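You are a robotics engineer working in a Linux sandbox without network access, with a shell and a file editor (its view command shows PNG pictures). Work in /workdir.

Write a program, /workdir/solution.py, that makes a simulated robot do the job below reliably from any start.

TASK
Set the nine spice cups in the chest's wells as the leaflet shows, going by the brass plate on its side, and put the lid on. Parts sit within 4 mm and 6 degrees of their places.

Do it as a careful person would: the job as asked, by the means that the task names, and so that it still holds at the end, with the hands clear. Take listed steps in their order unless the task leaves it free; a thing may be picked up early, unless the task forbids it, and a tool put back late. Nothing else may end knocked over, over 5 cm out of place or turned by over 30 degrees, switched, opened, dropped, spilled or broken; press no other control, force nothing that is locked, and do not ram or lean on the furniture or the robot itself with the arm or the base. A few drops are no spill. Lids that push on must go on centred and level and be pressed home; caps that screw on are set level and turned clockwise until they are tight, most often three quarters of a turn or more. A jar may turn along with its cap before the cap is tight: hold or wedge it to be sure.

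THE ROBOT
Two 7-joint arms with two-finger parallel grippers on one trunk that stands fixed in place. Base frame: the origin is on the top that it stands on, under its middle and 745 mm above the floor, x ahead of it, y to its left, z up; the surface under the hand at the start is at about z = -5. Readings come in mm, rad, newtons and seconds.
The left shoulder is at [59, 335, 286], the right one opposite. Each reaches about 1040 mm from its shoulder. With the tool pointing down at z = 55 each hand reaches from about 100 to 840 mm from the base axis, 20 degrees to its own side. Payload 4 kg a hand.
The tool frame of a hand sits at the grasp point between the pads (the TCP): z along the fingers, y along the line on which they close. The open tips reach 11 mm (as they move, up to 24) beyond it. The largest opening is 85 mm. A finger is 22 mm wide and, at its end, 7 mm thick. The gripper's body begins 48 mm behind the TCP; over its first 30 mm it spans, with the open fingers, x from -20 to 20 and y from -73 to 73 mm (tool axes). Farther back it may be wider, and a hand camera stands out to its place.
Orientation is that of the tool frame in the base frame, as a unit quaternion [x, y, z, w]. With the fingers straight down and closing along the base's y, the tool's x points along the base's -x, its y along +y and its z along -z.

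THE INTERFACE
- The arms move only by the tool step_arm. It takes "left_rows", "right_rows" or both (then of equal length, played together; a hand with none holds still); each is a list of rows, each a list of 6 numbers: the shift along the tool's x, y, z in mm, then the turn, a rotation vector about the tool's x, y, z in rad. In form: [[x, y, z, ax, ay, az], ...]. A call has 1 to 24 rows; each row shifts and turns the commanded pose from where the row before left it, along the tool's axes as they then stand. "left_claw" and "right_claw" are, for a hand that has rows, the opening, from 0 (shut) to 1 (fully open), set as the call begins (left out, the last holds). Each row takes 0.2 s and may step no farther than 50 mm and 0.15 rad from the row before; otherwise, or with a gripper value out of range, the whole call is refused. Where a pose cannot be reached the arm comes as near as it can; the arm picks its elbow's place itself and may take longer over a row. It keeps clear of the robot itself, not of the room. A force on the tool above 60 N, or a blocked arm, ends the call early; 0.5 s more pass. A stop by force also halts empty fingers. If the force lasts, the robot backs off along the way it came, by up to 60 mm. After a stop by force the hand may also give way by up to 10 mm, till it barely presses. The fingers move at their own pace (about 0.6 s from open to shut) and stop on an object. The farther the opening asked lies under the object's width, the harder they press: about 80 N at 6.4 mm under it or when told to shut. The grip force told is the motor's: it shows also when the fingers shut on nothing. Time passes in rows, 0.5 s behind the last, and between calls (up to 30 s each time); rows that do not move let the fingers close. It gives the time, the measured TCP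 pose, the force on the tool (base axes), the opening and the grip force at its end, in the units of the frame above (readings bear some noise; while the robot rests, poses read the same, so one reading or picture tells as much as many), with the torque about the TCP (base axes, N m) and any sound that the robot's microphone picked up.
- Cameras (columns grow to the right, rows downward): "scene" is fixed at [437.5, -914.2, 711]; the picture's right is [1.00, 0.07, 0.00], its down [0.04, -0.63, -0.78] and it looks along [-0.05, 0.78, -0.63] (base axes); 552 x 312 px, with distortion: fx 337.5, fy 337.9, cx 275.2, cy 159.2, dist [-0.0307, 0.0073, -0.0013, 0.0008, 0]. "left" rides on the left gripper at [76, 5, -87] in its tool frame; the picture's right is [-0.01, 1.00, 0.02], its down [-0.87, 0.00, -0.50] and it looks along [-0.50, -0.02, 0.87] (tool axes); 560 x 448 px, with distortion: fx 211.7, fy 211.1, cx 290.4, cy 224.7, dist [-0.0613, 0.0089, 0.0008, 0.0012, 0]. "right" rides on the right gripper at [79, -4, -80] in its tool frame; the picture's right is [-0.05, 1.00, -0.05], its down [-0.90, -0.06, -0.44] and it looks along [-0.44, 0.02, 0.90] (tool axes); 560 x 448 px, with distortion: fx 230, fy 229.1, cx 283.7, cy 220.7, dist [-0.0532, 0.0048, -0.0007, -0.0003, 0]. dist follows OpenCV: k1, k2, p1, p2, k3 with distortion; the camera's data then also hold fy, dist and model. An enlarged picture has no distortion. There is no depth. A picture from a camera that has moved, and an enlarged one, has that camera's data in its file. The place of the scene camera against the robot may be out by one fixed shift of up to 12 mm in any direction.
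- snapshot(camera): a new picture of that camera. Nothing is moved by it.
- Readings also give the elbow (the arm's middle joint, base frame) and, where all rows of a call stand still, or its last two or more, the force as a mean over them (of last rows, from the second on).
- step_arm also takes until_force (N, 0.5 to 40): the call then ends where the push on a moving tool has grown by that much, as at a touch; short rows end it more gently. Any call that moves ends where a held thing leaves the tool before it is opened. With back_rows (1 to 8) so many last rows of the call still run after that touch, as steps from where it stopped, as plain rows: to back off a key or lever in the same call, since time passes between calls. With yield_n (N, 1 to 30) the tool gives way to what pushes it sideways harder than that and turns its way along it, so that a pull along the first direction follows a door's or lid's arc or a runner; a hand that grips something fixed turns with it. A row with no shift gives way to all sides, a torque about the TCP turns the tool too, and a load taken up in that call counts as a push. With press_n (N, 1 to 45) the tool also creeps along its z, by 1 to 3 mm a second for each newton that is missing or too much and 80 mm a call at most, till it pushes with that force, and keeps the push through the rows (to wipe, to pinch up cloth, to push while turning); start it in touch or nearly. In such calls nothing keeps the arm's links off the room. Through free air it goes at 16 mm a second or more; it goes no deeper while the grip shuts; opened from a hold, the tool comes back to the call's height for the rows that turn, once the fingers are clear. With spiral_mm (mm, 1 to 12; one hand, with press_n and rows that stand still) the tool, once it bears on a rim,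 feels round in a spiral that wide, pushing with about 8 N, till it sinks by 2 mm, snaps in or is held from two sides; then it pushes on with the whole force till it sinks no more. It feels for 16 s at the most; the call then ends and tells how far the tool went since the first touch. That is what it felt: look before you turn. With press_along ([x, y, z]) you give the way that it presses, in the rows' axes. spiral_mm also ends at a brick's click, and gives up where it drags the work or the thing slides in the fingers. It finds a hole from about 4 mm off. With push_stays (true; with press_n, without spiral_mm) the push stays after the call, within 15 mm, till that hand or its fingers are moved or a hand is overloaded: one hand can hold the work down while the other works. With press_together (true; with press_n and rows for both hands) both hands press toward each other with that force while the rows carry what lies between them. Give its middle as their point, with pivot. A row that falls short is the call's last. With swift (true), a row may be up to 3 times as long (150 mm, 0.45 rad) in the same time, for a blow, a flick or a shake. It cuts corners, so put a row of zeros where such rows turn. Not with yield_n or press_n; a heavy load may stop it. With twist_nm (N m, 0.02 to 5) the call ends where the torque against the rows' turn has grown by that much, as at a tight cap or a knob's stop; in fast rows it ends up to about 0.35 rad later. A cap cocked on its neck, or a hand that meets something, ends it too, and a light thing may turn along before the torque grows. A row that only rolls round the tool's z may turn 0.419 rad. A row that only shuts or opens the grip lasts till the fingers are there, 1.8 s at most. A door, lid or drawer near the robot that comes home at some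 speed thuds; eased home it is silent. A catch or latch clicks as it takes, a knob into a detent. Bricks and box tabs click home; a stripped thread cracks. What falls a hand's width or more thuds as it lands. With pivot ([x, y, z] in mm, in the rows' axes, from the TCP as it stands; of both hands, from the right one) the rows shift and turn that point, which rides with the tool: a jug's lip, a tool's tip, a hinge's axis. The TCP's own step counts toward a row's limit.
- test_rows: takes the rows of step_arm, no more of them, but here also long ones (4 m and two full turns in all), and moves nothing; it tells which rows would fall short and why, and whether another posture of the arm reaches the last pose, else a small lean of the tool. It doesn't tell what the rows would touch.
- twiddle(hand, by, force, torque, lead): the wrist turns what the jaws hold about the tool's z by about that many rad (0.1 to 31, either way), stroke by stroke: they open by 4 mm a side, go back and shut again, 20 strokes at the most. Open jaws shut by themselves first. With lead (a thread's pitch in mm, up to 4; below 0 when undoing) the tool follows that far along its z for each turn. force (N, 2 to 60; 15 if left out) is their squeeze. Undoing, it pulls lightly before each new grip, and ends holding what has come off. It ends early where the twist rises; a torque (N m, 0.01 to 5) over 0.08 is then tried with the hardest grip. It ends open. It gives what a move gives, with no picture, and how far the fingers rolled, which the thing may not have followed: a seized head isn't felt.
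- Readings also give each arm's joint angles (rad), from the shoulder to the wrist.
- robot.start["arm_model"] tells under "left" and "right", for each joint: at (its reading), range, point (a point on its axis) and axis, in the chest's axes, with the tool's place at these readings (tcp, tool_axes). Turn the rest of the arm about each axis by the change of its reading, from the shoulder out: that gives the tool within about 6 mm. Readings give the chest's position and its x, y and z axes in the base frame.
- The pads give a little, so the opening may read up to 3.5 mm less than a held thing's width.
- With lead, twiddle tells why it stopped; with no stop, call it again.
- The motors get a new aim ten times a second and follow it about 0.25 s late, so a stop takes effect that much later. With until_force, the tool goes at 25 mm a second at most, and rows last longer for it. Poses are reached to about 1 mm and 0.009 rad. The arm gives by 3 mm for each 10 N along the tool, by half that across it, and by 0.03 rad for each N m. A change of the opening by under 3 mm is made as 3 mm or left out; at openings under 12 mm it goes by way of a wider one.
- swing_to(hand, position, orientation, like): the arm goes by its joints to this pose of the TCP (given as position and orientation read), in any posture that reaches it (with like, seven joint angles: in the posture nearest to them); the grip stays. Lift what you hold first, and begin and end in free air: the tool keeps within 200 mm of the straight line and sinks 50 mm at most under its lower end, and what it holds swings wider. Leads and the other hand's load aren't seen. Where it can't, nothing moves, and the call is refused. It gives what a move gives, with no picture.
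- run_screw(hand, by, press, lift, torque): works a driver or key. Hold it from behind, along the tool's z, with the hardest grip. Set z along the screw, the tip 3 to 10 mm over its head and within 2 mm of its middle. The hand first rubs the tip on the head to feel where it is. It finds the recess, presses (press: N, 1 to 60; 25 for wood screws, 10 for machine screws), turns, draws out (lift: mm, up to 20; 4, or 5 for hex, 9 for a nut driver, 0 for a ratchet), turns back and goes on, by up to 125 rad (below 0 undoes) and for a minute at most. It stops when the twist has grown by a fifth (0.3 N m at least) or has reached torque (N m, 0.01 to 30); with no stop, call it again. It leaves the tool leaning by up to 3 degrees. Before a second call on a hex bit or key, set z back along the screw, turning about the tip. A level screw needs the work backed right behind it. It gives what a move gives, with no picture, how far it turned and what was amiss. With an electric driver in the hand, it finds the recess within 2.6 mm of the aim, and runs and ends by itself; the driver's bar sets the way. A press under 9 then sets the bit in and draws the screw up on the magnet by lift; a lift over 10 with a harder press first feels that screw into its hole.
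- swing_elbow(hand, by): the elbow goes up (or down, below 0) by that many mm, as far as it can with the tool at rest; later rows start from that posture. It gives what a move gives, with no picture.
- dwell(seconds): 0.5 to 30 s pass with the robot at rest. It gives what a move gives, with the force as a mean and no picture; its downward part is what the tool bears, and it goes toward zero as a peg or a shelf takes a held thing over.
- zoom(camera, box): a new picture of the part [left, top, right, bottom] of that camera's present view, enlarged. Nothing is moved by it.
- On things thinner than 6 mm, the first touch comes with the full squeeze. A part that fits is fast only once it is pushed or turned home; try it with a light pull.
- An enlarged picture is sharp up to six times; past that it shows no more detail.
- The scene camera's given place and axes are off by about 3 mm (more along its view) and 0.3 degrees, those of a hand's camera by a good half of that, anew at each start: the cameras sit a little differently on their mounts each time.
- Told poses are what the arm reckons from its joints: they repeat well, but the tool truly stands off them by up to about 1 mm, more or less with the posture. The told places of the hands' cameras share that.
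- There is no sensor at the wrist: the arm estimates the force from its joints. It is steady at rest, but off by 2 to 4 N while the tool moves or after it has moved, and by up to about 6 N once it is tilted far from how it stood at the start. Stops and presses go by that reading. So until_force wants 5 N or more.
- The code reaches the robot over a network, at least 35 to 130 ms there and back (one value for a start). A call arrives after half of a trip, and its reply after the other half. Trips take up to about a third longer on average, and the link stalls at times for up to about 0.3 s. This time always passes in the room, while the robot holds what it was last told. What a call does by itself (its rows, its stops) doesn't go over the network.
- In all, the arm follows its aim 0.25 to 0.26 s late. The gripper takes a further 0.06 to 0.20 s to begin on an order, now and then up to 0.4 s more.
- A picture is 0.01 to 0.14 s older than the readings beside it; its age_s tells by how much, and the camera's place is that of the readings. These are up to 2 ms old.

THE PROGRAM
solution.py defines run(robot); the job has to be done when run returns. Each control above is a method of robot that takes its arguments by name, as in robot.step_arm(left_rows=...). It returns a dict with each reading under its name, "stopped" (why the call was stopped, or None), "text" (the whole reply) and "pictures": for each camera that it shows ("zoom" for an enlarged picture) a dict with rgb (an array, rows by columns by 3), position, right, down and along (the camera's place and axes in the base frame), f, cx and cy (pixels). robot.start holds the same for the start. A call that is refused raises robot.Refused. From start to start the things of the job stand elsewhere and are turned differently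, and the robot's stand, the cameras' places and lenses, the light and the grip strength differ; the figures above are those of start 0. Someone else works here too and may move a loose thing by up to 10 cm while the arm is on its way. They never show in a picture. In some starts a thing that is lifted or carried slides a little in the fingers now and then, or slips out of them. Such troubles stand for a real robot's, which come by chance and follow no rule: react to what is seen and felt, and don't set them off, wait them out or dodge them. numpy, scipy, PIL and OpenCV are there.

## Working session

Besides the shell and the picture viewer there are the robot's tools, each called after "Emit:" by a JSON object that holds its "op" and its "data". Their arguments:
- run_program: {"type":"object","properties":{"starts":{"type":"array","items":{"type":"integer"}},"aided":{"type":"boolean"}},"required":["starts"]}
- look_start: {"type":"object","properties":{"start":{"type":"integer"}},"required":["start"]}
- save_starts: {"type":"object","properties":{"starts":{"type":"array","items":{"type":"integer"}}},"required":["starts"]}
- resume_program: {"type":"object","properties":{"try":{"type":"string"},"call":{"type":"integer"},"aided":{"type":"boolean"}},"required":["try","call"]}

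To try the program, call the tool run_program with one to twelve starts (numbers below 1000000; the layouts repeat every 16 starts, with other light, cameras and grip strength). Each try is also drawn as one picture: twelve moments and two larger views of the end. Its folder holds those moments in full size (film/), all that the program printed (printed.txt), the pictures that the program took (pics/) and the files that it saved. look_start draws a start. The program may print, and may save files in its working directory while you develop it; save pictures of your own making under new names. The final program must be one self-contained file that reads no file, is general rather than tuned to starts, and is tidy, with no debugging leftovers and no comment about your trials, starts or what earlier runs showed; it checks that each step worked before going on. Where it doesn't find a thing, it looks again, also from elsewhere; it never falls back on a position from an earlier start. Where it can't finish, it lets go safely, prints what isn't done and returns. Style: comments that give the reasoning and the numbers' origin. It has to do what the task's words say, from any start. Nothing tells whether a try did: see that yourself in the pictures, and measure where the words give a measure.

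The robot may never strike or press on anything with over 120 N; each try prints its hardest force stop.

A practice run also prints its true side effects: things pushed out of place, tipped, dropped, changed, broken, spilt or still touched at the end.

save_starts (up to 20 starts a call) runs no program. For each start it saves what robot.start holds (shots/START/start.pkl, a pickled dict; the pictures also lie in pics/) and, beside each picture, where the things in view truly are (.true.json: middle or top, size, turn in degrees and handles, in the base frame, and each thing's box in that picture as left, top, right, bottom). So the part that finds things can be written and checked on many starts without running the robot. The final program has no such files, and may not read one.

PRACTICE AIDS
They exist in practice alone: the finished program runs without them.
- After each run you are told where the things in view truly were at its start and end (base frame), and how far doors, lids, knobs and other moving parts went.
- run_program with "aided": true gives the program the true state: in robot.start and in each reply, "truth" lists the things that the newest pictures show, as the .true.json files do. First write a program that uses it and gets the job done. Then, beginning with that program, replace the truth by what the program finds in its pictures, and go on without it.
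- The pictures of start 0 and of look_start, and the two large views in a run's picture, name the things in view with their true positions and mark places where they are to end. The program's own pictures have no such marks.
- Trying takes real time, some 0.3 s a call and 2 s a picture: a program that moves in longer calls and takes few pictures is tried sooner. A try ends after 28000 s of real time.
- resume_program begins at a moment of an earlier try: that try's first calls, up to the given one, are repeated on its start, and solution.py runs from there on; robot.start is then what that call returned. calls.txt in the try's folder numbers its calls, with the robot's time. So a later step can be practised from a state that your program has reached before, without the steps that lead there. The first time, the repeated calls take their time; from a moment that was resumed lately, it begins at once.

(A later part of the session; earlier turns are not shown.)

View /workdir/tmp/sc0.png

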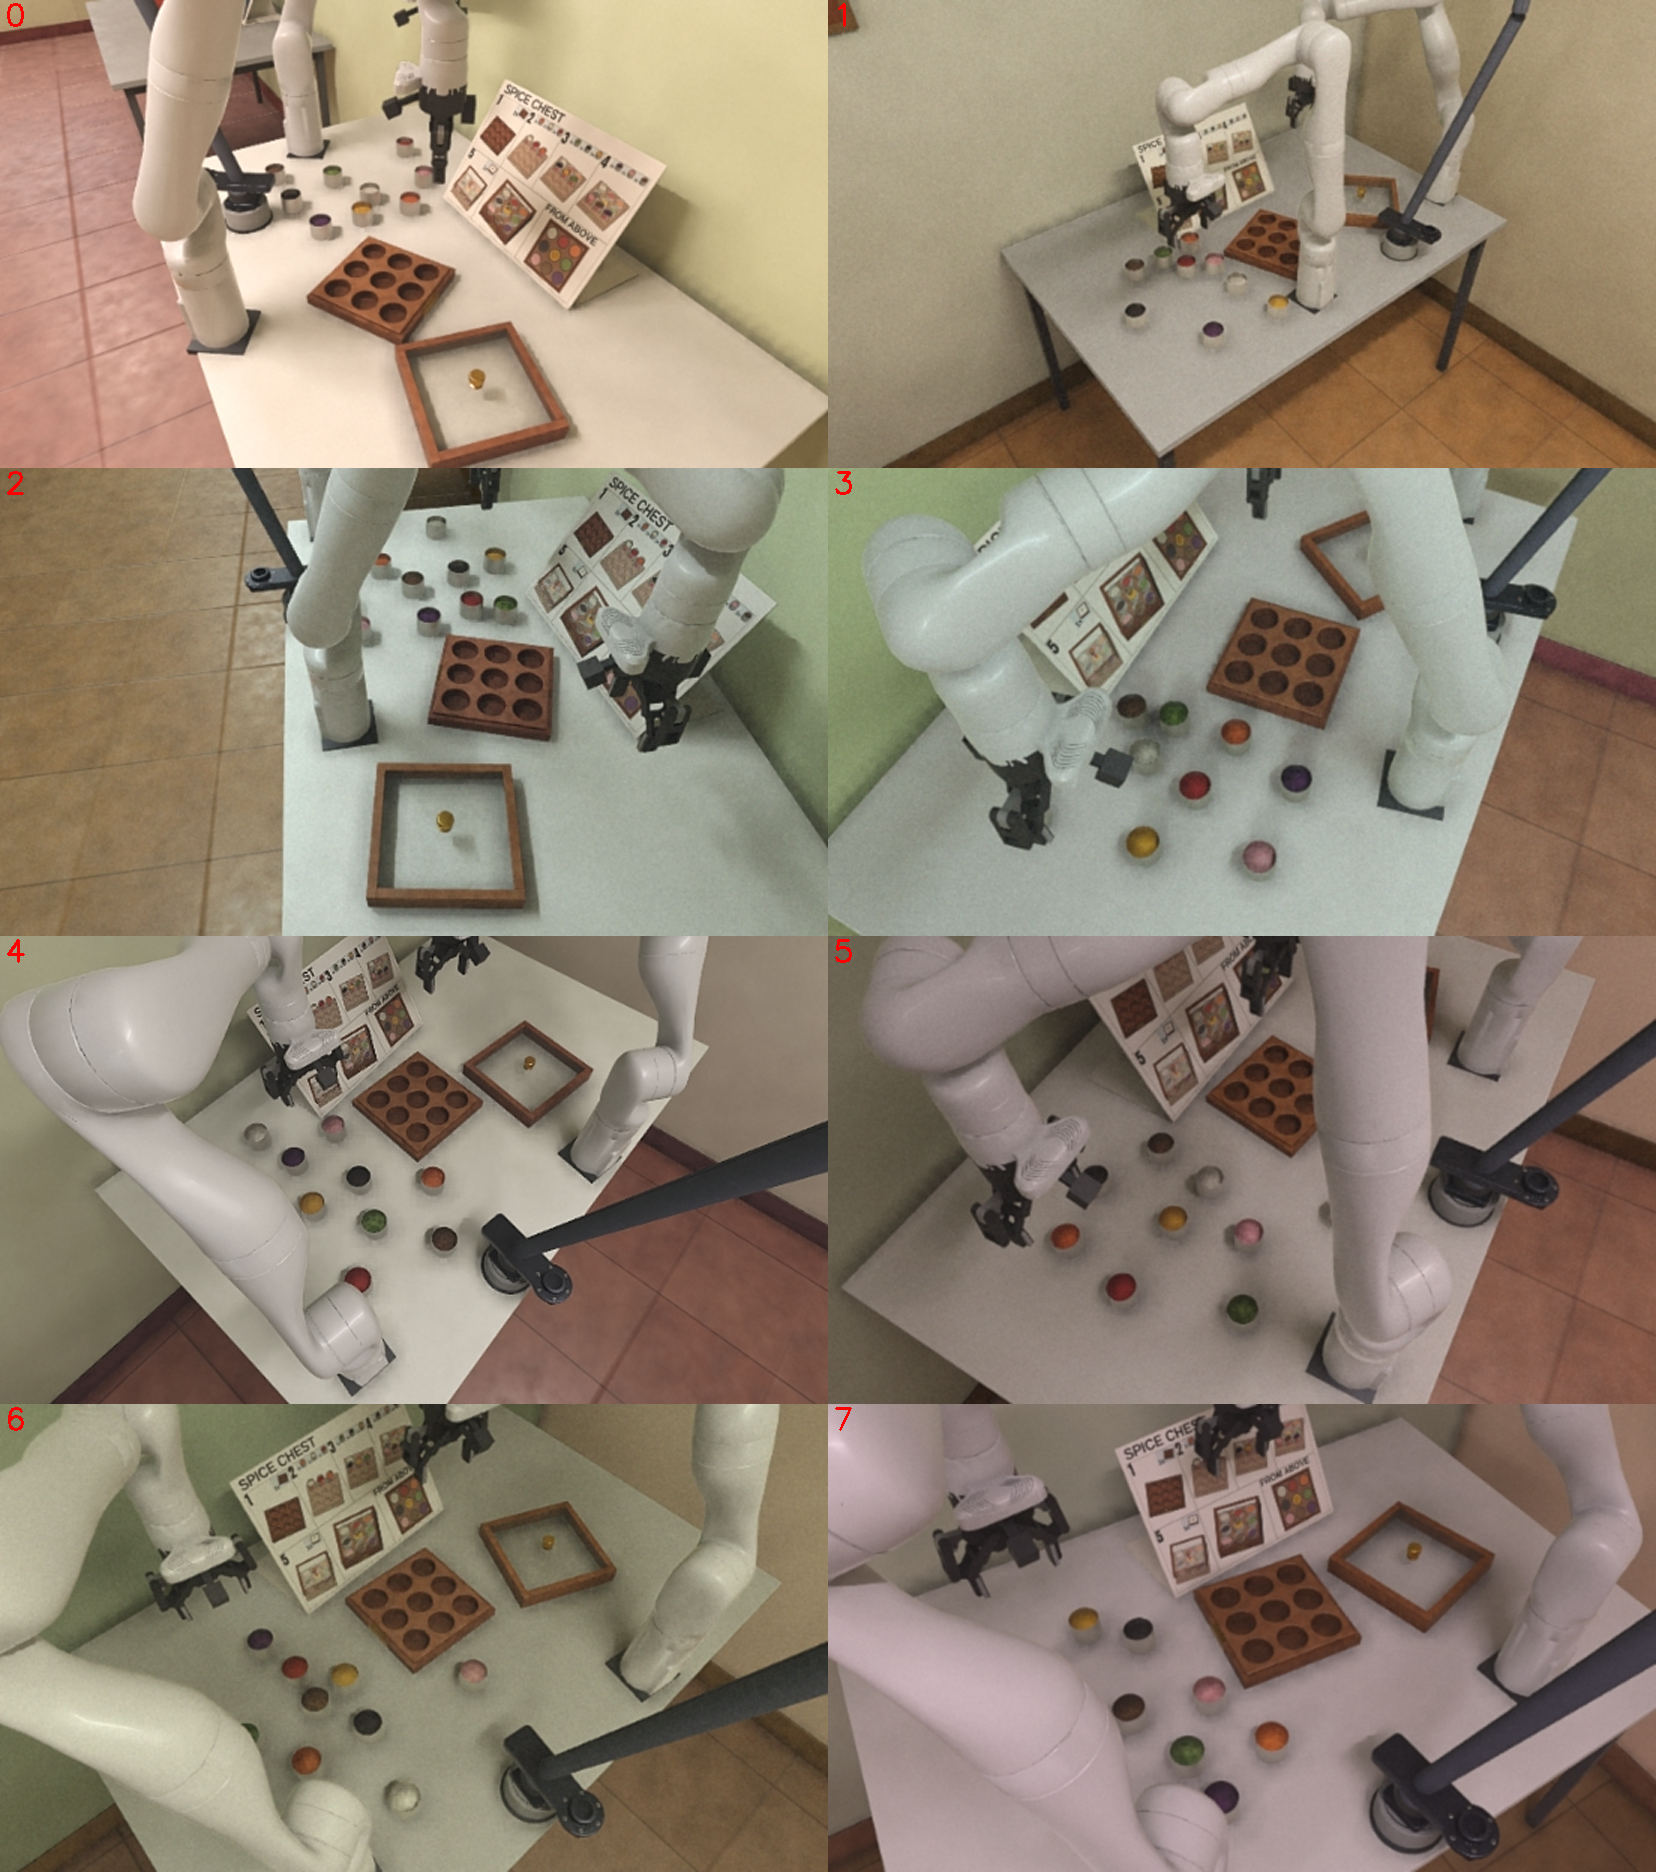

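View /workdir/tmp/sc1.png

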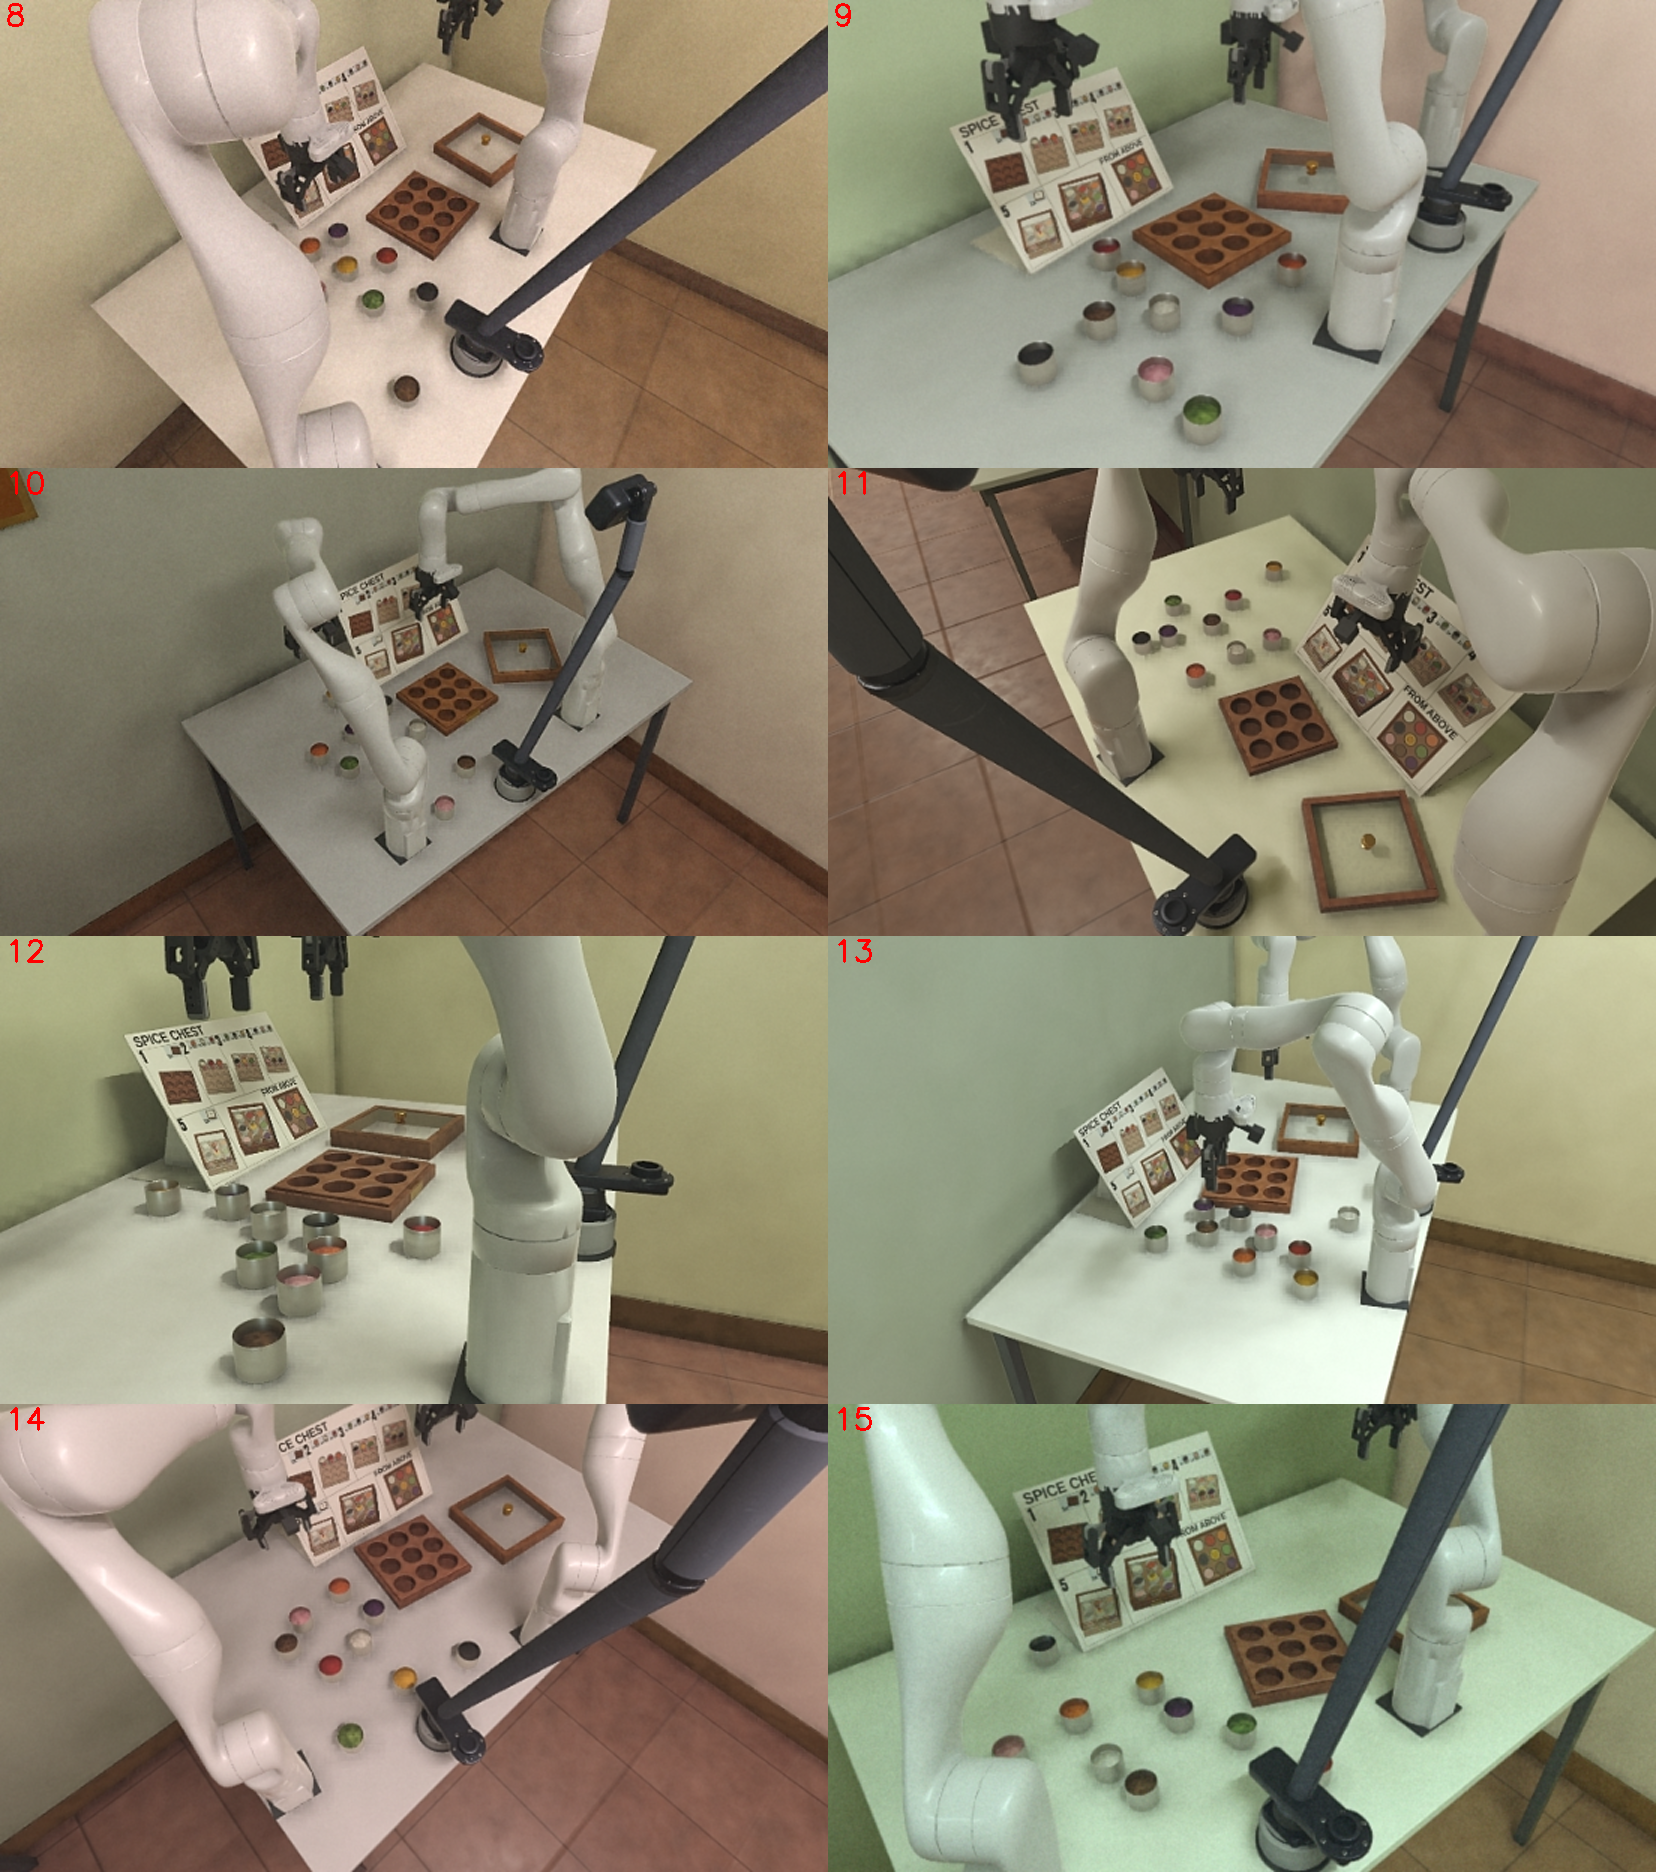

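```bash
cd /workdir && python3 -c "
import json
for i in range(16):
    T={}
    for c in ('scene','left','right'):
        for t in json.load(open(f'shots/{i}/pics/000_{c}.true.json'))['things']:
            T.setdefault(t['name'],(t,[]))[1].append(c[0])
    print('---',i,len(T))
    for n,(t,c) in T.items():
        if 'cup' not in n: print('  ',n,t['centre'],t['size'],t['yaw'],t['tilt'],t['foot_top_z'],c,{k:v for k,v in t.items() if k not in ('name','centre','size','yaw','tilt','foot_top_z','box')})
    print('  ',[(n.split()[0],int(t['centre'][0]),int(t['centre'][1]),''.join(c)) for n,(t,c) in T.items() if 'cup' in n], set(tuple(t['size']) for n,(t,c) in T.items() if 'cup' in n))
"; python3 -c "import matplotlib; print(matplotlib.__version__)"; pip list 2>/dev/null
```

```text
--- 0 12
   wooden spice chest [338.0, -205.0, 9.0] [210.0, 211.0, 27.0] 64.0 0 [-5.0, 22.0] ['s', 'l', 'r'] {}
   spice chest lid [510.0, -435.0, 24.0] [210.0, 210.0, 57.0] -161.0 0 [-5.0, 53.0] ['s', 'l', 'r'] {}
   leaflet [650.0, -5.0, 131.0] [431.0, 198.0, 272.0] -56.0 0 [-5.0, 267.0] ['s', 'l', 'r'] {}
   [('yellow', 265, 11, 'slr'), ('red', 337, 327, 'slr'), ('black', 91, 51, 'slr'), ('brown', 21, 162, 'slr'), ('white', 272, 91, 'slr'), ('green', 168, 163, 'slr'), ('orange', 371, 59, 'slr'), ('pink', 397, 179, 'slr'), ('purple', 181, -43, 'slr')] {(49.0, 49.0, 41.0)}
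--- 1 12
   wooden spice chest [274.0, 234.0, 14.0] [234.0, 235.0, 30.0] -75.0 0 [-1.0, 29.0] ['s', 'l', 'r'] {}
   spice chest lid [215.0, -106.0, 30.0] [234.0, 234.0, 64.0] -54.0 0 [-1.0, 62.0] ['s', 'l', 'r'] {}
   leaflet [588.0, 226.0, 133.0] [426.0, 195.0, 269.0] -96.0 0 [-1.0, 267.0] ['s', 'l', 'r'] {}
   [('yellow', 89, 445, 'slr'), ('red', 380, 501, 'slr'), ('black', 333, 719, 'slr'), ('brown', 473, 609, 'slr'), ('white', 226, 457, 'slr'), ('green', 458, 518, 'slr'), ('orange', 452, 421, 'slr'), ('pink', 330, 440, 'slr'), ('purple', 141, 629, 'slr')] {(54.0, 54.0, 45.0)}
--- 2 12
   wooden spice chest [355.0, -289.0, 9.0] [226.0, 227.0, 29.0] -110.0 0 [-6.0, 24.0] ['s', 'l', 'r'] {}
   spice chest lid [197.0, -581.0, 25.0] [226.0, 226.0, 62.0] 79.0 0 [-6.0, 56.0] ['s', 'l', 'r'] {}
   leaflet [641.0, -223.0, 134.0] [443.0, 203.0, 280.0] -80.0 0 [-6.0, 274.0] ['s', 'l', 'r'] {}
   [('yellow', 457, 88, 'slr'), ('red', 363, -65, 'slr'), ('black', 359, 53, 'slr'), ('brown', 246, 29, 'slr'), ('white', 344, 255, 'slr'), ('green', 432, -92, 'slr'), ('orange', 181, 114, 'slr'), ('pink', 107, -103, 'slr'), ('purple', 259, -102, 'slr')] {(52.0, 52.0, 44.0)}
--- 3 12
   wooden spice chest [312.0, 153.0, 11.0] [211.0, 212.0, 27.0] -7.0 0 [-3.0, 24.0] ['s', 'l', 'r'] {}
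   spice chest lid [197.0, -121.0, 26.0] [211.0, 211.0, 58.0] 43.0 0 [-3.0, 55.0] ['s', 'l', 'r'] {}
   leaflet [653.0, 88.0, 138.0] [447.0, 205.0, 282.0] -101.0 0 [-3.0, 279.0] ['s', 'l', 'r'] {}
   [('yellow', 436, 538, 'slr'), ('red', 389, 435, 'slr'), ('black', 614, 534, 'slr'), ('brown', 530, 326, 'slr'), ('white', 481, 399, 'slr'), ('green', 460, 322, 'slr'), ('orange', 353, 331, 'slr'), ('pink', 268, 518, 'slr'), ('purple', 243, 386, 'slr')] {(49.0, 49.0, 41.0)}
--- 4 12
   wooden spice chest [431.0, -120.0, 6.0] [229.0, 230.0, 30.0] 95.0 0 [-9.0, 20.0] ['s', 'l', 'r'] {}
   spice chest lid [325.0, -394.0, 22.0] [229.0, 229.0, 63.0] 2.0 0 [-9.0, 53.0] ['s', 'l', 'r'] {}
   leaflet [684.0, -92.0, 120.0] [410.0, 188.0, 259.0] -78.0 0 [-9.0, 250.0] ['s', 'l', 'r'] {}
   [('yellow', 357, 234, 'slr'), ('red', 163, 256, 'slr'), ('black', 344, 121, 'slr'), ('brown', 118, 72, 'slr'), ('white', 587, 235, 'slr'), ('green', 239, 158, 'slr'), ('orange', 239, -3, 'slr'), ('pink', 492, 85, 'slr'), ('purple', 477, 204, 'slr')] {(53.0, 53.0, 45.0)}
--- 5 12
   wooden spice chest [367.0, -60.0, 11.0] [201.0, 202.0, 26.0] -102.0 0 [-2.0, 24.0] ['s', 'l', 'r'] {}
   spice chest lid [283.0, -380.0, 26.0] [201.0, 201.0, 55.0] -77.0 0 [-2.0, 53.0] ['s', 'l', 'r'] {}
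   leaflet [601.0, -142.0, 140.0] [449.0, 206.0, 283.0] -94.0 0 [-2.0, 282.0] ['s', 'l', 'r'] {}
   [('yellow', 400, 273, 'slr'), ('red', 409, 408, 'slr'), ('black', 557, 266, 'slr'), ('brown', 495, 158, 'slr'), ('white', 385, 178, 'slr'), ('green', 231, 354, 'slr'), ('orange', 534, 378, 'slr'), ('pink', 281, 237, 'slr'), ('purple', 162, 130, 'slr')] {(47.0, 47.0, 39.0)}
--- 6 12
   wooden spice chest [424.0, -52.0, 4.0] [220.0, 222.0, 29.0] -173.0 0 [-10.0, 19.0] ['s', 'l', 'r'] {}
   spice chest lid [391.0, -363.0, 20.0] [220.0, 220.0, 60.0] 76.0 0 [-10.0, 50.0] ['s', 'l', 'r'] {}
   leaflet [678.0, -34.0, 123.0] [420.0, 193.0, 266.0] -77.0 0 [-10.0, 256.0] ['s', 'l', 'r'] {}
   [('yellow', 353, 162, 'slr'), ('red', 418, 232, 'slr'), ('black', 248, 176, 'slr'), ('brown', 338, 232, 'slr'), ('white', 102, 192, 'slr'), ('green', 342, 367, 'slr'), ('orange', 245, 298, 'slr'), ('pink', 228, -41, 'slr'), ('purple', 510, 260, 'slr')] {(51.0, 51.0, 43.0)}
--- 7 12
   wooden spice chest [403.0, -72.0, 5.0] [223.0, 225.0, 29.0] 169.0 0 [-9.0, 20.0] ['s', 'l', 'r'] {}
   spice chest lid [349.0, -359.0, 21.0] [223.0, 223.0, 61.0] 10.0 0 [-9.0, 52.0] ['s', 'l', 'r'] {}
   leaflet [645.0, -152.0, 115.0] [394.0, 181.0, 249.0] -89.0 0 [-9.0, 240.0] ['s', 'l', 'r'] {}
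   [('yellow', 575, 210, 'slr'), ('red', 543, 330, 'slr'), ('black', 499, 147, 'slr'), ('brown', 373, 237, 'slr'), ('white', 362, 344, 'slr'), ('green', 258, 206, 'slr'), ('orange', 202, 91, 'slr'), ('pink', 327, 119, 'slr'), ('purple', 168, 208, 'slr')] {(52.0, 52.0, 43.0)}
--- 8 12
   wooden spice chest [297.0, -256.0, 7.0] [215.0, 216.0, 28.0] -2.0 0 [-7.0, 21.0] ['s', 'l', 'r'] {}
   spice chest lid [282.0, -569.0, 22.0] [215.0, 215.0, 59.0] -100.0 0 [-7.0, 52.0] ['s', 'l', 'r'] {}
   leaflet [605.0, -252.0, 128.0] [428.0, 196.0, 270.0] -95.0 0 [-7.0, 263.0] ['s', 'l', 'r'] {}
   [('yellow', 341, 3, 'slr'), ('red', 280, -70, 'slr'), ('black', 149, -42, 'slr'), ('brown', 69, 156, 'slr'), ('white', 568, 34, 'slr'), ('green', 236, 41, 'slr'), ('orange', 449, 10, 'slr'), ('pink', 357, 95, 'slr'), ('purple', 424, -63, 'slr')] {(50.0, 50.0, 42.0)}
--- 9 12
   wooden spice chest [381.0, 194.0, 7.0] [215.0, 216.0, 28.0] 69.0 0 [-7.0, 21.0] ['s', 'l', 'r'] {}
   spice chest lid [280.0, -89.0, 23.0] [215.0, 215.0, 59.0] -73.0 0 [-7.0, 52.0] ['s', 'l', 'r'] {}
   leaflet [669.0, 224.0, 116.0] [388.0, 178.0, 245.0] -101.0 0 [-7.0, 238.0] ['s', 'l', 'r'] {}
   [('yellow', 437, 384, 'slr'), ('red', 515, 343, 'slr'), ('black', 449, 610, 'slr'), ('brown', 422, 496, 'slr'), ('white', 342, 438, 'slr'), ('green', 191, 600, 'slr'), ('orange', 201, 246, 'slr'), ('pink', 281, 564, 'slr'), ('purple', 234, 396, 'slr')] {(50.0, 50.0, 42.0)}
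--- 10 12
   wooden spice chest [360.0, -91.0, 14.0] [217.0, 218.0, 28.0] -89.0 0 [0.0, 28.0] ['s', 'l', 'r'] {}
   spice chest lid [340.0, -399.0, 29.0] [217.0, 217.0, 59.0] 143.0 0 [0.0, 59.0] ['s', 'l', 'r'] {}
   leaflet [646.0, -150.0, 136.0] [434.0, 199.0, 274.0] -88.0 0 [0.0, 273.0] ['s', 'l', 'r'] {}
   [('yellow', 570, 168, 'slr'), ('red', 273, 206, 'slr'), ('black', 447, 80, 'slr'), ('brown', 120, 66, 'slr'), ('white', 308, 71, 'slr'), ('green', 322, 299, 'slr'), ('orange', 414, 332, 'slr'), ('pink', 57, 201, 'slr'), ('purple', 416, 215, 'slr')] {(50.0, 50.0, 42.0)}
--- 11 12
   wooden spice chest [339.0, 172.0, 10.0] [199.0, 201.0, 26.0] 65.0 0 [-3.0, 22.0] ['s', 'l', 'r'] {}
   spice chest lid [246.0, -133.0, 24.0] [199.0, 199.0, 54.0] 50.0 0 [-3.0, 51.0] ['s', 'l', 'r'] {}
   leaflet [570.0, 43.0, 139.0] [451.0, 207.0, 285.0] -105.0 0 [-3.0, 281.0] ['s', 'l', 'r'] {}
   [('yellow', 710, 523, 'slr'), ('red', 545, 516, 'slr'), ('black', 276, 561, 'slr'), ('brown', 441, 487, 'slr'), ('white', 418, 375, 'slr'), ('green', 419, 611, 'slr'), ('orange', 300, 389, 'slr'), ('pink', 510, 344, 'slr'), ('purple', 338, 534, 'slr')] {(46.0, 46.0, 39.0)}
--- 12 12
   wooden spice chest [371.0, -117.0, 7.0] [224.0, 225.0, 29.0] -96.0 0 [-7.0, 22.0] ['s', 'l', 'r'] {}
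   spice chest lid [371.0, -422.0, 23.0] [224.0, 224.0, 61.0] -8.0 0 [-7.0, 54.0] ['s', 'l', 'r'] {}
   leaflet [668.0, -244.0, 123.0] [412.0, 189.0, 261.0] -98.0 0 [-7.0, 253.0] ['s', 'l', 'r'] {}
   [('yellow', 635, 56, 'slr'), ('red', 207, 82, 'slr'), ('black', 346, 109, 'slr'), ('brown', 307, 370, 'slr'), ('white', 433, 91, 'slr'), ('green', 390, 214, 'slr'), ('orange', 310, 177, 'slr'), ('pink', 314, 256, 'slr'), ('purple', 520, 43, 'slr')] {(52.0, 52.0, 44.0)}
--- 13 12
   wooden spice chest [421.0, -18.0, 10.0] [232.0, 233.0, 30.0] 92.0 0 [-5.0, 25.0] ['s', 'l', 'r'] {}
   spice chest lid [263.0, -312.0, 27.0] [232.0, 232.0, 63.0] -89.0 0 [-5.0, 58.0] ['s', 'l', 'r'] {}
   leaflet [701.0, 12.0, 118.0] [388.0, 178.0, 245.0] -105.0 0 [-5.0, 240.0] ['s', 'l', 'r'] {}
   [('yellow', 233, 367, 'slr'), ('red', 257, 272, 'slr'), ('black', 415, 164, 'slr'), ('brown', 481, 233, 'slr'), ('white', 156, 123, 'slr'), ('green', 593, 274, 'slr'), ('orange', 376, 318, 'slr'), ('pink', 342, 224, 'slr'), ('purple', 509, 150, 'slr')] {(54.0, 54.0, 45.0)}
--- 14 12
   wooden spice chest [433.0, -194.0, 15.0] [234.0, 235.0, 30.0] 2.0 0 [-1.0, 30.0] ['s', 'l', 'r'] {}
   spice chest lid [420.0, -505.0, 31.0] [234.0, 234.0, 64.0] -84.0 0 [-1.0, 63.0] ['s', 'l', 'r'] {}
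   leaflet [690.0, -153.0, 140.0] [444.0, 204.0, 281.0] -80.0 0 [-1.0, 280.0] ['s', 'l', 'r'] {}
   [('yellow', 125, 15, 'slr'), ('red', 240, 145, 'slr'), ('black', 107, -147, 'slr'), ('brown', 345, 208, 'slr'), ('white', 268, 54, 'slr'), ('green', 72, 181, 'slr'), ('orange', 430, 27, 'slr'), ('pink', 400, 150, 'slr'), ('purple', 327, -16, 'slr')] {(54.0, 54.0, 45.0)}
--- 15 12
   wooden spice chest [290.0, -246.0, 6.0] [206.0, 207.0, 27.0] 67.0 0 [-7.0, 19.0] ['s', 'l', 'r'] {}
   spice chest lid [236.0, -514.0, 21.0] [206.0, 206.0, 56.0] -91.0 0 [-7.0, 49.0] ['s', 'l', 'r'] {}
   leaflet [646.0, -160.0, 127.0] [426.0, 195.0, 269.0] -87.0 0 [-7.0, 262.0] ['s', 'l', 'r'] {}
   [('yellow', 363, 7, 'slr'), ('red', 61, -94, 'slr'), ('black', 565, 107, 'slr'), ('brown', 189, 127, 'slr'), ('white', 263, 142, 'slr'), ('green', 189, -54, 'slr'), ('orange', 382, 136, 'slr'), ('pink', 370, 249, 'slr'), ('purple', 280, 4, 'slr')] {(48.0, 48.0, 40.0)}Traceback (most recent call last):
  File "<string>", line 1, in <module>
    import matplotlib; print(matplotlib.__version__)
    ^^^^^^^^^^^^^^^^^
ModuleNotFoundError: No module named 'matplotlib'
```

```bash
cd /workdir && cat > solution.py <<'EOF'
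import numpy as np, pickle, json
from scipy.spatial.transform import Rotation as Rot

def run(robot):
    st = {'r': robot.start}
    print(robot.start.keys())
    print(robot.start.get('truth'))
    T = robot.start['truth']
    if isinstance(T, dict): T = T['things']
    T = {t['name']: t for t in T}
    def pose(h):
        r = st['r']
        return np.array(r[h+'_position']), Rot.from_quat(r[h+'_orientation']).as_matrix()
    def move(h, p, R):
        p0, R0 = pose(h)
        rv = Rot.from_matrix(R0.T@R).as_rotvec()
        n = int(max(np.linalg.norm(p-p0)/45, np.linalg.norm(rv)/0.14))+1
        rows=[]
        for i in range(n):
            Ri = R0@Rot.from_rotvec(rv*i/n).as_matrix()
            rows.append(list(Ri.T@(p-p0)/n)+list(rv/n))
        for i in range(0,n,24):
            st['r']=robot.step_arm(**{h+'_rows':rows[i:i+24]})
        print(st['r']['text'], st['r']['pictures'].keys())
    def down(yaw, pitch=0):
        return Rot.from_euler('z',yaw).as_matrix()@Rot.from_euler('y',-pitch).as_matrix()@np.diag([-1.,1,-1])
    L=T['leaflet']; c=np.array(L['centre']); a=np.radians(L['yaw']+90)
    d=np.array([np.cos(a),np.sin(a),0])
    h='right' if c[1]<50 else 'left'
    o='left' if h=='right' else 'right'
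    move(o,np.array([400,500 if o=='left' else -500,350.]),down(0))
    move(h,c-d*200+[0,0,170],down(a,0.65))
    r=robot.snapshot(camera=h); print(r['text'], r.keys())
    r=robot.zoom(camera=h,box=[100,0,460,288]); print(r['text'],{k:(v if k!='rgb' else v.shape) for k,v in r['pictures']['zoom'].items()})
    for b in ([130,10,290,138],[270,10,430,138],[130,110,290,238],[270,110,430,238]):
        r=robot.zoom(camera=h,box=b); print({k:(v if k!='rgb' else v.shape) for k,v in r['pictures']['zoom'].items()})
    C=np.array(T['wooden spice chest']['centre'])
    move(h,C+[0,0,200],down(0))
    robot.snapshot(camera=h)
    robot.zoom(camera=h,box=[160,40,400,240])
    r=robot.zoom(camera='scene',box=T['wooden spice chest']['box'] if 0 else [190,140,320,240])
    r=robot.zoom(camera='scene',box=[250,200,400,312])
    r=robot.zoom(camera='scene',box=[290,40,450,210])
EOF
```

```text
(no output)
```

Emit:
{"op": "run_program", "data": {"starts": [0], "aided": true}}

```text
start 0: the program ran to its end; ended at 8 s after 14 calls; force stops 0; side effects: none; picture: runs/002_start0/film.png
truly, at the start (base frame, mm): wooden spice chest middle [338.0, -205.0, 9.0], turned 64.0 degrees; yellow turmeric cup middle [265.0, 11.0, 16.0], turned -171.0 degrees; red chilli powder cup middle [337.0, 327.0, 16.0], turned 91.0 degrees; black mustard seed cup middle [91.0, 51.0, 16.0], turned -125.0 degrees; brown cumin cup middle [21.0, 162.0, 16.0], turned -131.0 degrees; white urad dal cup middle [272.0, 91.0, 16.0], turned 146.0 degrees; green cardamom cup middle [168.0, 163.0, 16.0], turned 150.0 degrees; orange masoor dal cup middle [371.0, 59.0, 16.0], turned 33.0 degrees; pink rock salt cup middle [397.0, 179.0, 16.0], turned -69.0 degrees; purple dried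 kokum cup middle [181.0, -43.0, 16.0], turned -113.0 degrees; spice chest lid middle [510.0, -435.0, 24.0], turned -161.0 degrees; leaflet middle [650.0, -5.0, 131.0], turned -56.0 degrees
truly, at the end (base frame, mm): wooden spice chest middle [338.0, -205.0, 9.0], turned 64.0 degrees; yellow turmeric cup middle [265.0, 11.0, 16.0], turned -171.0 degrees; red chilli powder cup middle [337.0, 327.0, 16.0], turned 91.0 degrees; black mustard seed cup middle [91.0, 51.0, 16.0], turned -125.0 degrees; brown cumin cup middle [21.0, 162.0, 16.0], turned -131.0 degrees; white urad dal cup middle [272.0, 91.0, 16.0], turned 146.0 degrees; green cardamom cup middle [168.0, 163.0, 16.0], turned 150.0 degrees; orange masoor dal cup middle [371.0, 59.0, 16.0], turned 33.0 degrees; pink rock salt cup middle [397.0, 179.0, 16.0], turned -69.0 degrees; purple dried kokum cup middle [181.0, -43.0, 16.0], turned -113.0 degrees; spice chest lid middle [510.0, -435.0, 24.0], turned -161.0 degrees; leaflet middle [650.0, -5.0, 131.0], turned -56.0 degrees
ht_finger_gap: 85.3
right_finger_force: 0.1
right_joint angles: [-0.737, 0.201, -1.265, 2.028, 0.276, 0.414, 3.056]
right_elbow: [111.0, -390.0, 699.1]
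right joints allow a turn about the tool's z of: [6.283, -0.873]
chest position: [-0.1, 0.1, 285.7]
chest axes: [[1.0, 0.0, 0.0], [0.0, 1.0, 0.0], [0.0, 0.0, 1.0]] dict_keys([])
taken dict_keys(['stopped', 'text', 'taken', 'truth', 'pictures'])
1.43 times; it has an f, cx and cy of its own {'position': array([ 394.9, -181.8,  315.2]), 'right': array([-0.5527,  0.8306,  0.0678]), 'down': array([0.4072, 0.1981, 0.8916]), 'along': array([ 0.7272,  0.5204, -0.4477]), 'f': 329.4, 'cx': 285.6, 'cy': 344.4, 'age_s': 0.022, 'rgb': (445, 560, 3)}
{'position': array([ 394.9, -181.7,  315.2]), 'right': array([-0.5528,  0.8305,  0.068 ]), 'down': array([0.4075, 0.1982, 0.8914]), 'along': array([ 0.727 ,  0.5205, -0.448 ]), 'f': 717.9, 'cx': 526.2, 'cy': 706.2, 'age_s': 0.022, 'rgb': (445, 560, 3)}
{'position': array([ 394.9, -181.7,  315.2]), 'right': array([-0.5527,  0.8306,  0.0682]), 'down': array([0.4076, 0.198 , 0.8914]), 'along': array([ 0.7269,  0.5205, -0.448 ]), 'f': 719.3, 'cx': 57.3, 'cy': 706.7, 'age_s': 0.035, 'rgb': (445, 560, 3)}
{'position': array([ 394.9, -181.6,  315.2]), 'right': array([-0.5527,  0.8306,  0.0683]), 'down': array([0.4077, 0.1979, 0.8914]), 'along': array([ 0.727 ,  0.5205, -0.448 ]), 'f': 770.9, 'cx': 536.0, 'cy': 385.6, 'age_s': 0.025, 'rgb': (445, 560, 3)}
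{'position': array([ 394.9, -181.6,  315.2]), 'right': array([-0.5526,  0.8306,  0.0684]), 'down': array([0.4077, 0.1978, 0.8914]), 'along': array([ 0.727 ,  0.5205, -0.448 ]), 'f': 772.0, 'cx': 49.0, 'cy': 385.5, 'age_s': 0.038, 'rgb': (445, 560, 3)}
clock: 7.9
left_position: [400.6, 499.7, 350.4]
left_orientation: [0.0, 1.0, 0.0, 0.0]
left_wrist_force: [-0.6, -0.2, 0.1]
left_moment: [0.15, -0.04, -0.06]
left_finger_gap: 85.3
left_finger_force: 0.1
left_joint angles: [-1.379, 0.518, -1.478, 1.51, 0.517, 1.578, 3.06]
left_elbow: [88.1, 531.8, 654.0]
right_position: [337.8, -205.0, 209.2]
right_orientation: [0.001, 1.0, -0.002, 0.002]
right_wrist_force: [-0.8, -0.1, -0.2]
right_moment: [-0.02, -0.24, -0.01]
right_finger_gap: 85.3
right_finger_force: 0.1
right_joint angles: [-0.51, 0.286, -1.127, 2.056, 0.316, 0.984, 2.36]
right_elbow: [154.0, -393.1, 691.0]
right joints allow a turn about the tool's z of: [5.76, -1.745]
chest position: [-0.1, 0.1, 285.7]
chest axes: [[1.0, 0.0, 0.0], [0.0, 1.0, 0.0], [0.0, 0.0, 1.0]] dict_keys([])
```

```bash
cd /workdir && ls -R runs | head -80; cat runs/002_start0/calls.txt | cut -c1-200; head -c 1500 runs/002_start0/printed.txt
```

```text
runs:
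002_start0

runs/002_start0:
calls.txt
film
film.png
pics
printed.txt
solution.py

runs/002_start0/film:
00_0s.png
01_0s.png
02_0s.png
03_5s.png
04_5s.png
05_5s.png
06_5s.png
07_5s.png
08_5s.png
09_8s.png
10_8s.png
11_8s.png

runs/002_start0/pics:
000_left.json
000_left.png
000_right.json
000_right.png
000_scene.json
000_scene.png
004_right.json
004_right.png
005_zoom.json
005_zoom.png
006_zoom.json
006_zoom.png
007_zoom.json
007_zoom.png
008_zoom.json
008_zoom.png
009_zoom.json
009_zoom.png
011_right.json
011_right.png
012_zoom.json
012_zoom.png
013_zoom.json
013_zoom.png
014_zoom.json
014_zoom.png
015_zoom.json
015_zoom.png
1 3.2 s step_arm
2 5.4 s step_arm
3 5.5 s snapshot
4 5.6 s zoom
5 5.7 s zoom
6 5.8 s zoom
7 5.9 s zoom
8 5.9 s zoom
9 7.9 s step_arm
10 8.0 s snapshot
11 8.1 s zoom
12 8.2 s zoom
13 8.2 s zoom
14 8.3 s zoom
dict_keys(['stopped', 'text', 'clock', 'left_position', 'left_orientation', 'left_wrist_force', 'left_moment', 'left_finger_gap', 'left_finger_force', 'left_joint angles', 'left_elbow', 'right_position', 'right_orientation', 'right_wrist_force', 'right_moment', 'right_finger_gap', 'right_finger_force', 'right_joint angles', 'right_elbow', 'chest position', 'chest axes', 'truth', 'pictures', 'arm_model'])
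[{'name': 'wooden spice chest', 'centre': [338.0, -205.0, 9.0], 'size': [210.0, 211.0, 27.0], 'yaw': 64.0, 'tilt': 0, 'foot_top_z': [-5.0, 22.0]}, {'name': 'yellow turmeric cup', 'centre': [265.0, 11.0, 16.0], 'size': [49.0, 49.0, 41.0], 'yaw': -171.0, 'tilt': 0, 'foot_top_z': [-5.0, 36.0]}, {'name': 'red chilli powder cup', 'centre': [337.0, 327.0, 16.0], 'size': [49.0, 49.0, 41.0], 'yaw': 91.0, 'tilt': 0, 'foot_top_z': [-5.0, 36.0]}, {'name': 'black mustard seed cup', 'centre': [91.0, 51.0, 16.0], 'size': [49.0, 49.0, 41.0], 'yaw': -125.0, 'tilt': 0, 'foot_top_z': [-5.0, 36.0]}, {'name': 'brown cumin cup', 'centre': [21.0, 162.0, 16.0], 'size': [49.0, 49.0, 41.0], 'yaw': -131.0, 'tilt': 0, 'foot_top_z': [-5.0, 36.0]}, {'name': 'white urad dal cup', 'centre': [272.0, 91.0, 16.0], 'size': [49.0, 49.0, 41.0], 'yaw': 146.0, 'tilt': 0, 'foot_top_z': [-5.0, 36.0]}, {'name': 'green cardamom cup', 'centre': [168.0, 163.0, 16.0], 'size': [49.0, 49.0, 41.0], 'yaw': 150.0, 'tilt': 0, 'foot_top_z': [-5.0, 36.0]}, {'name': 'orange masoor dal cup', 'centre': [371.0, 59.0, 16.0], 'size': 
```

View /workdir/runs/002_start0/film.png

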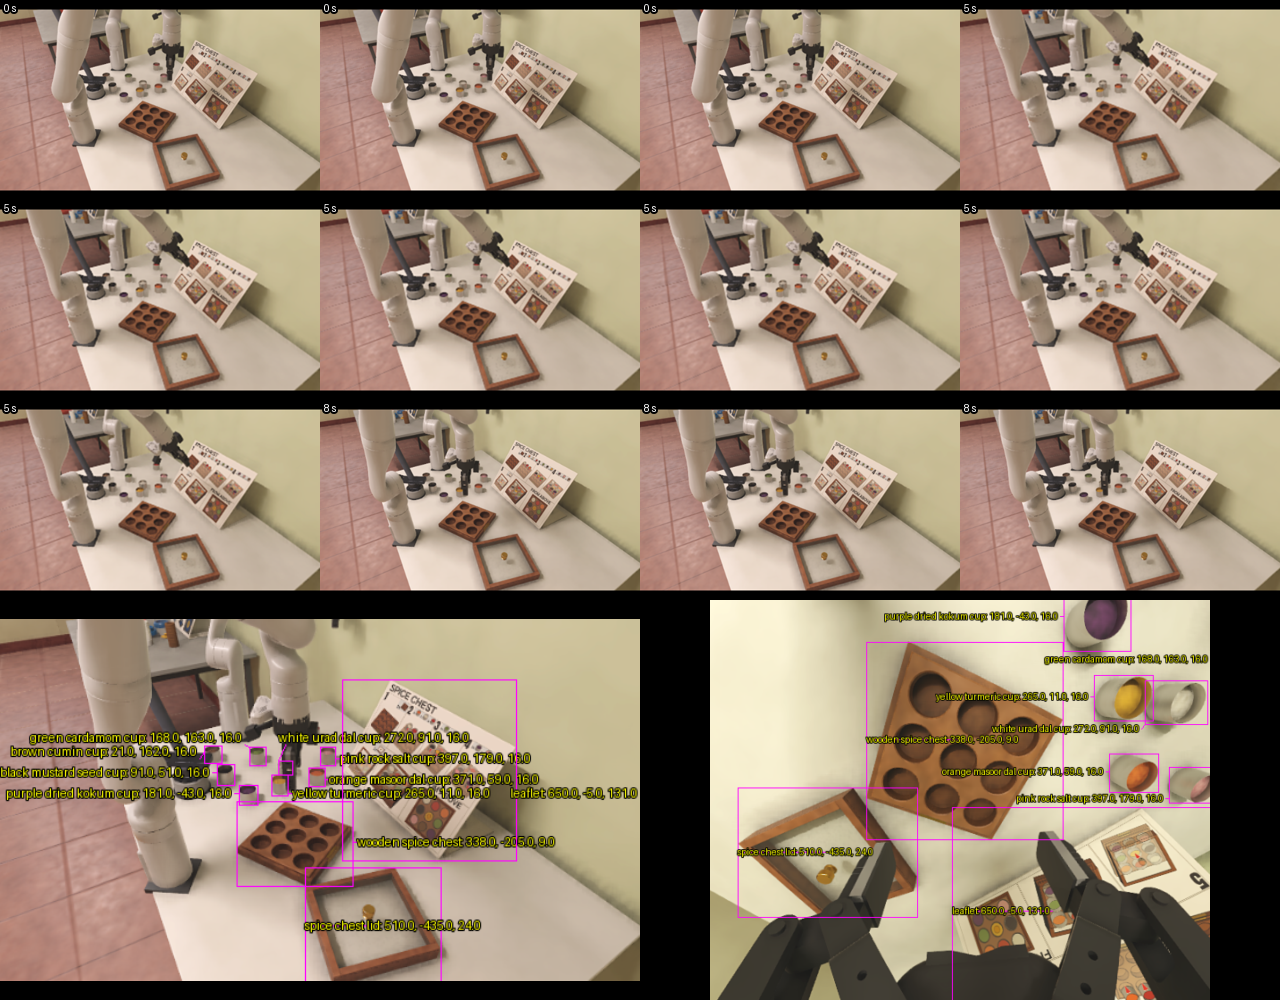

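```bash
cd /workdir && cat > mont.py <<'EOF'
import sys,cv2,numpy as np,os
def mont(files,out,cols=3,w=560,h=448,rot=False):
    ims=[]
    for f in files:
        im=cv2.imread(f) if isinstance(f,str) else f
        if rot: im=im[::-1,::-1]
        s=min(w/im.shape[1],h/im.shape[0]); im=cv2.resize(im,None,fx=s,fy=s,interpolation=cv2.INTER_CUBIC if s>1 else cv2.INTER_AREA)
        c=np.zeros((h,w,3),np.uint8); c[:im.shape[0],:im.shape[1]]=im[:h,:w]
        if isinstance(f,str): cv2.putText(c,'/'.join(f.split('/')[-3::2])[:-4],(3,14),0,0.5,(255,0,0),1)
        ims.append(c)
    while len(ims)%cols: ims.append(np.zeros((h,w,3),np.uint8))
    cv2.imwrite(out,np.vstack([np.hstack(ims[i:i+cols]) for i in range(0,len(ims),cols)]))
if __name__=='__main__':
    import argparse
    p=argparse.ArgumentParser(); p.add_argument('out'); p.add_argument('files',nargs='+'); p.add_argument('-c',type=int,default=3); p.add_argument('-W',type=int,default=560); p.add_argument('-H',type=int,default=448); p.add_argument('-r',action='store_true')
    a=p.parse_args(); mont(a.files,a.out,a.c,a.W,a.H,a.r)
EOF
cd runs/002_start0/pics; python3 /workdir/mont.py /workdir/tmp/a.png 00[4-9]*.png -r;  python3 /workdir/mont.py /workdir/tmp/b.png 01*.png
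```

```text
(no output)
```

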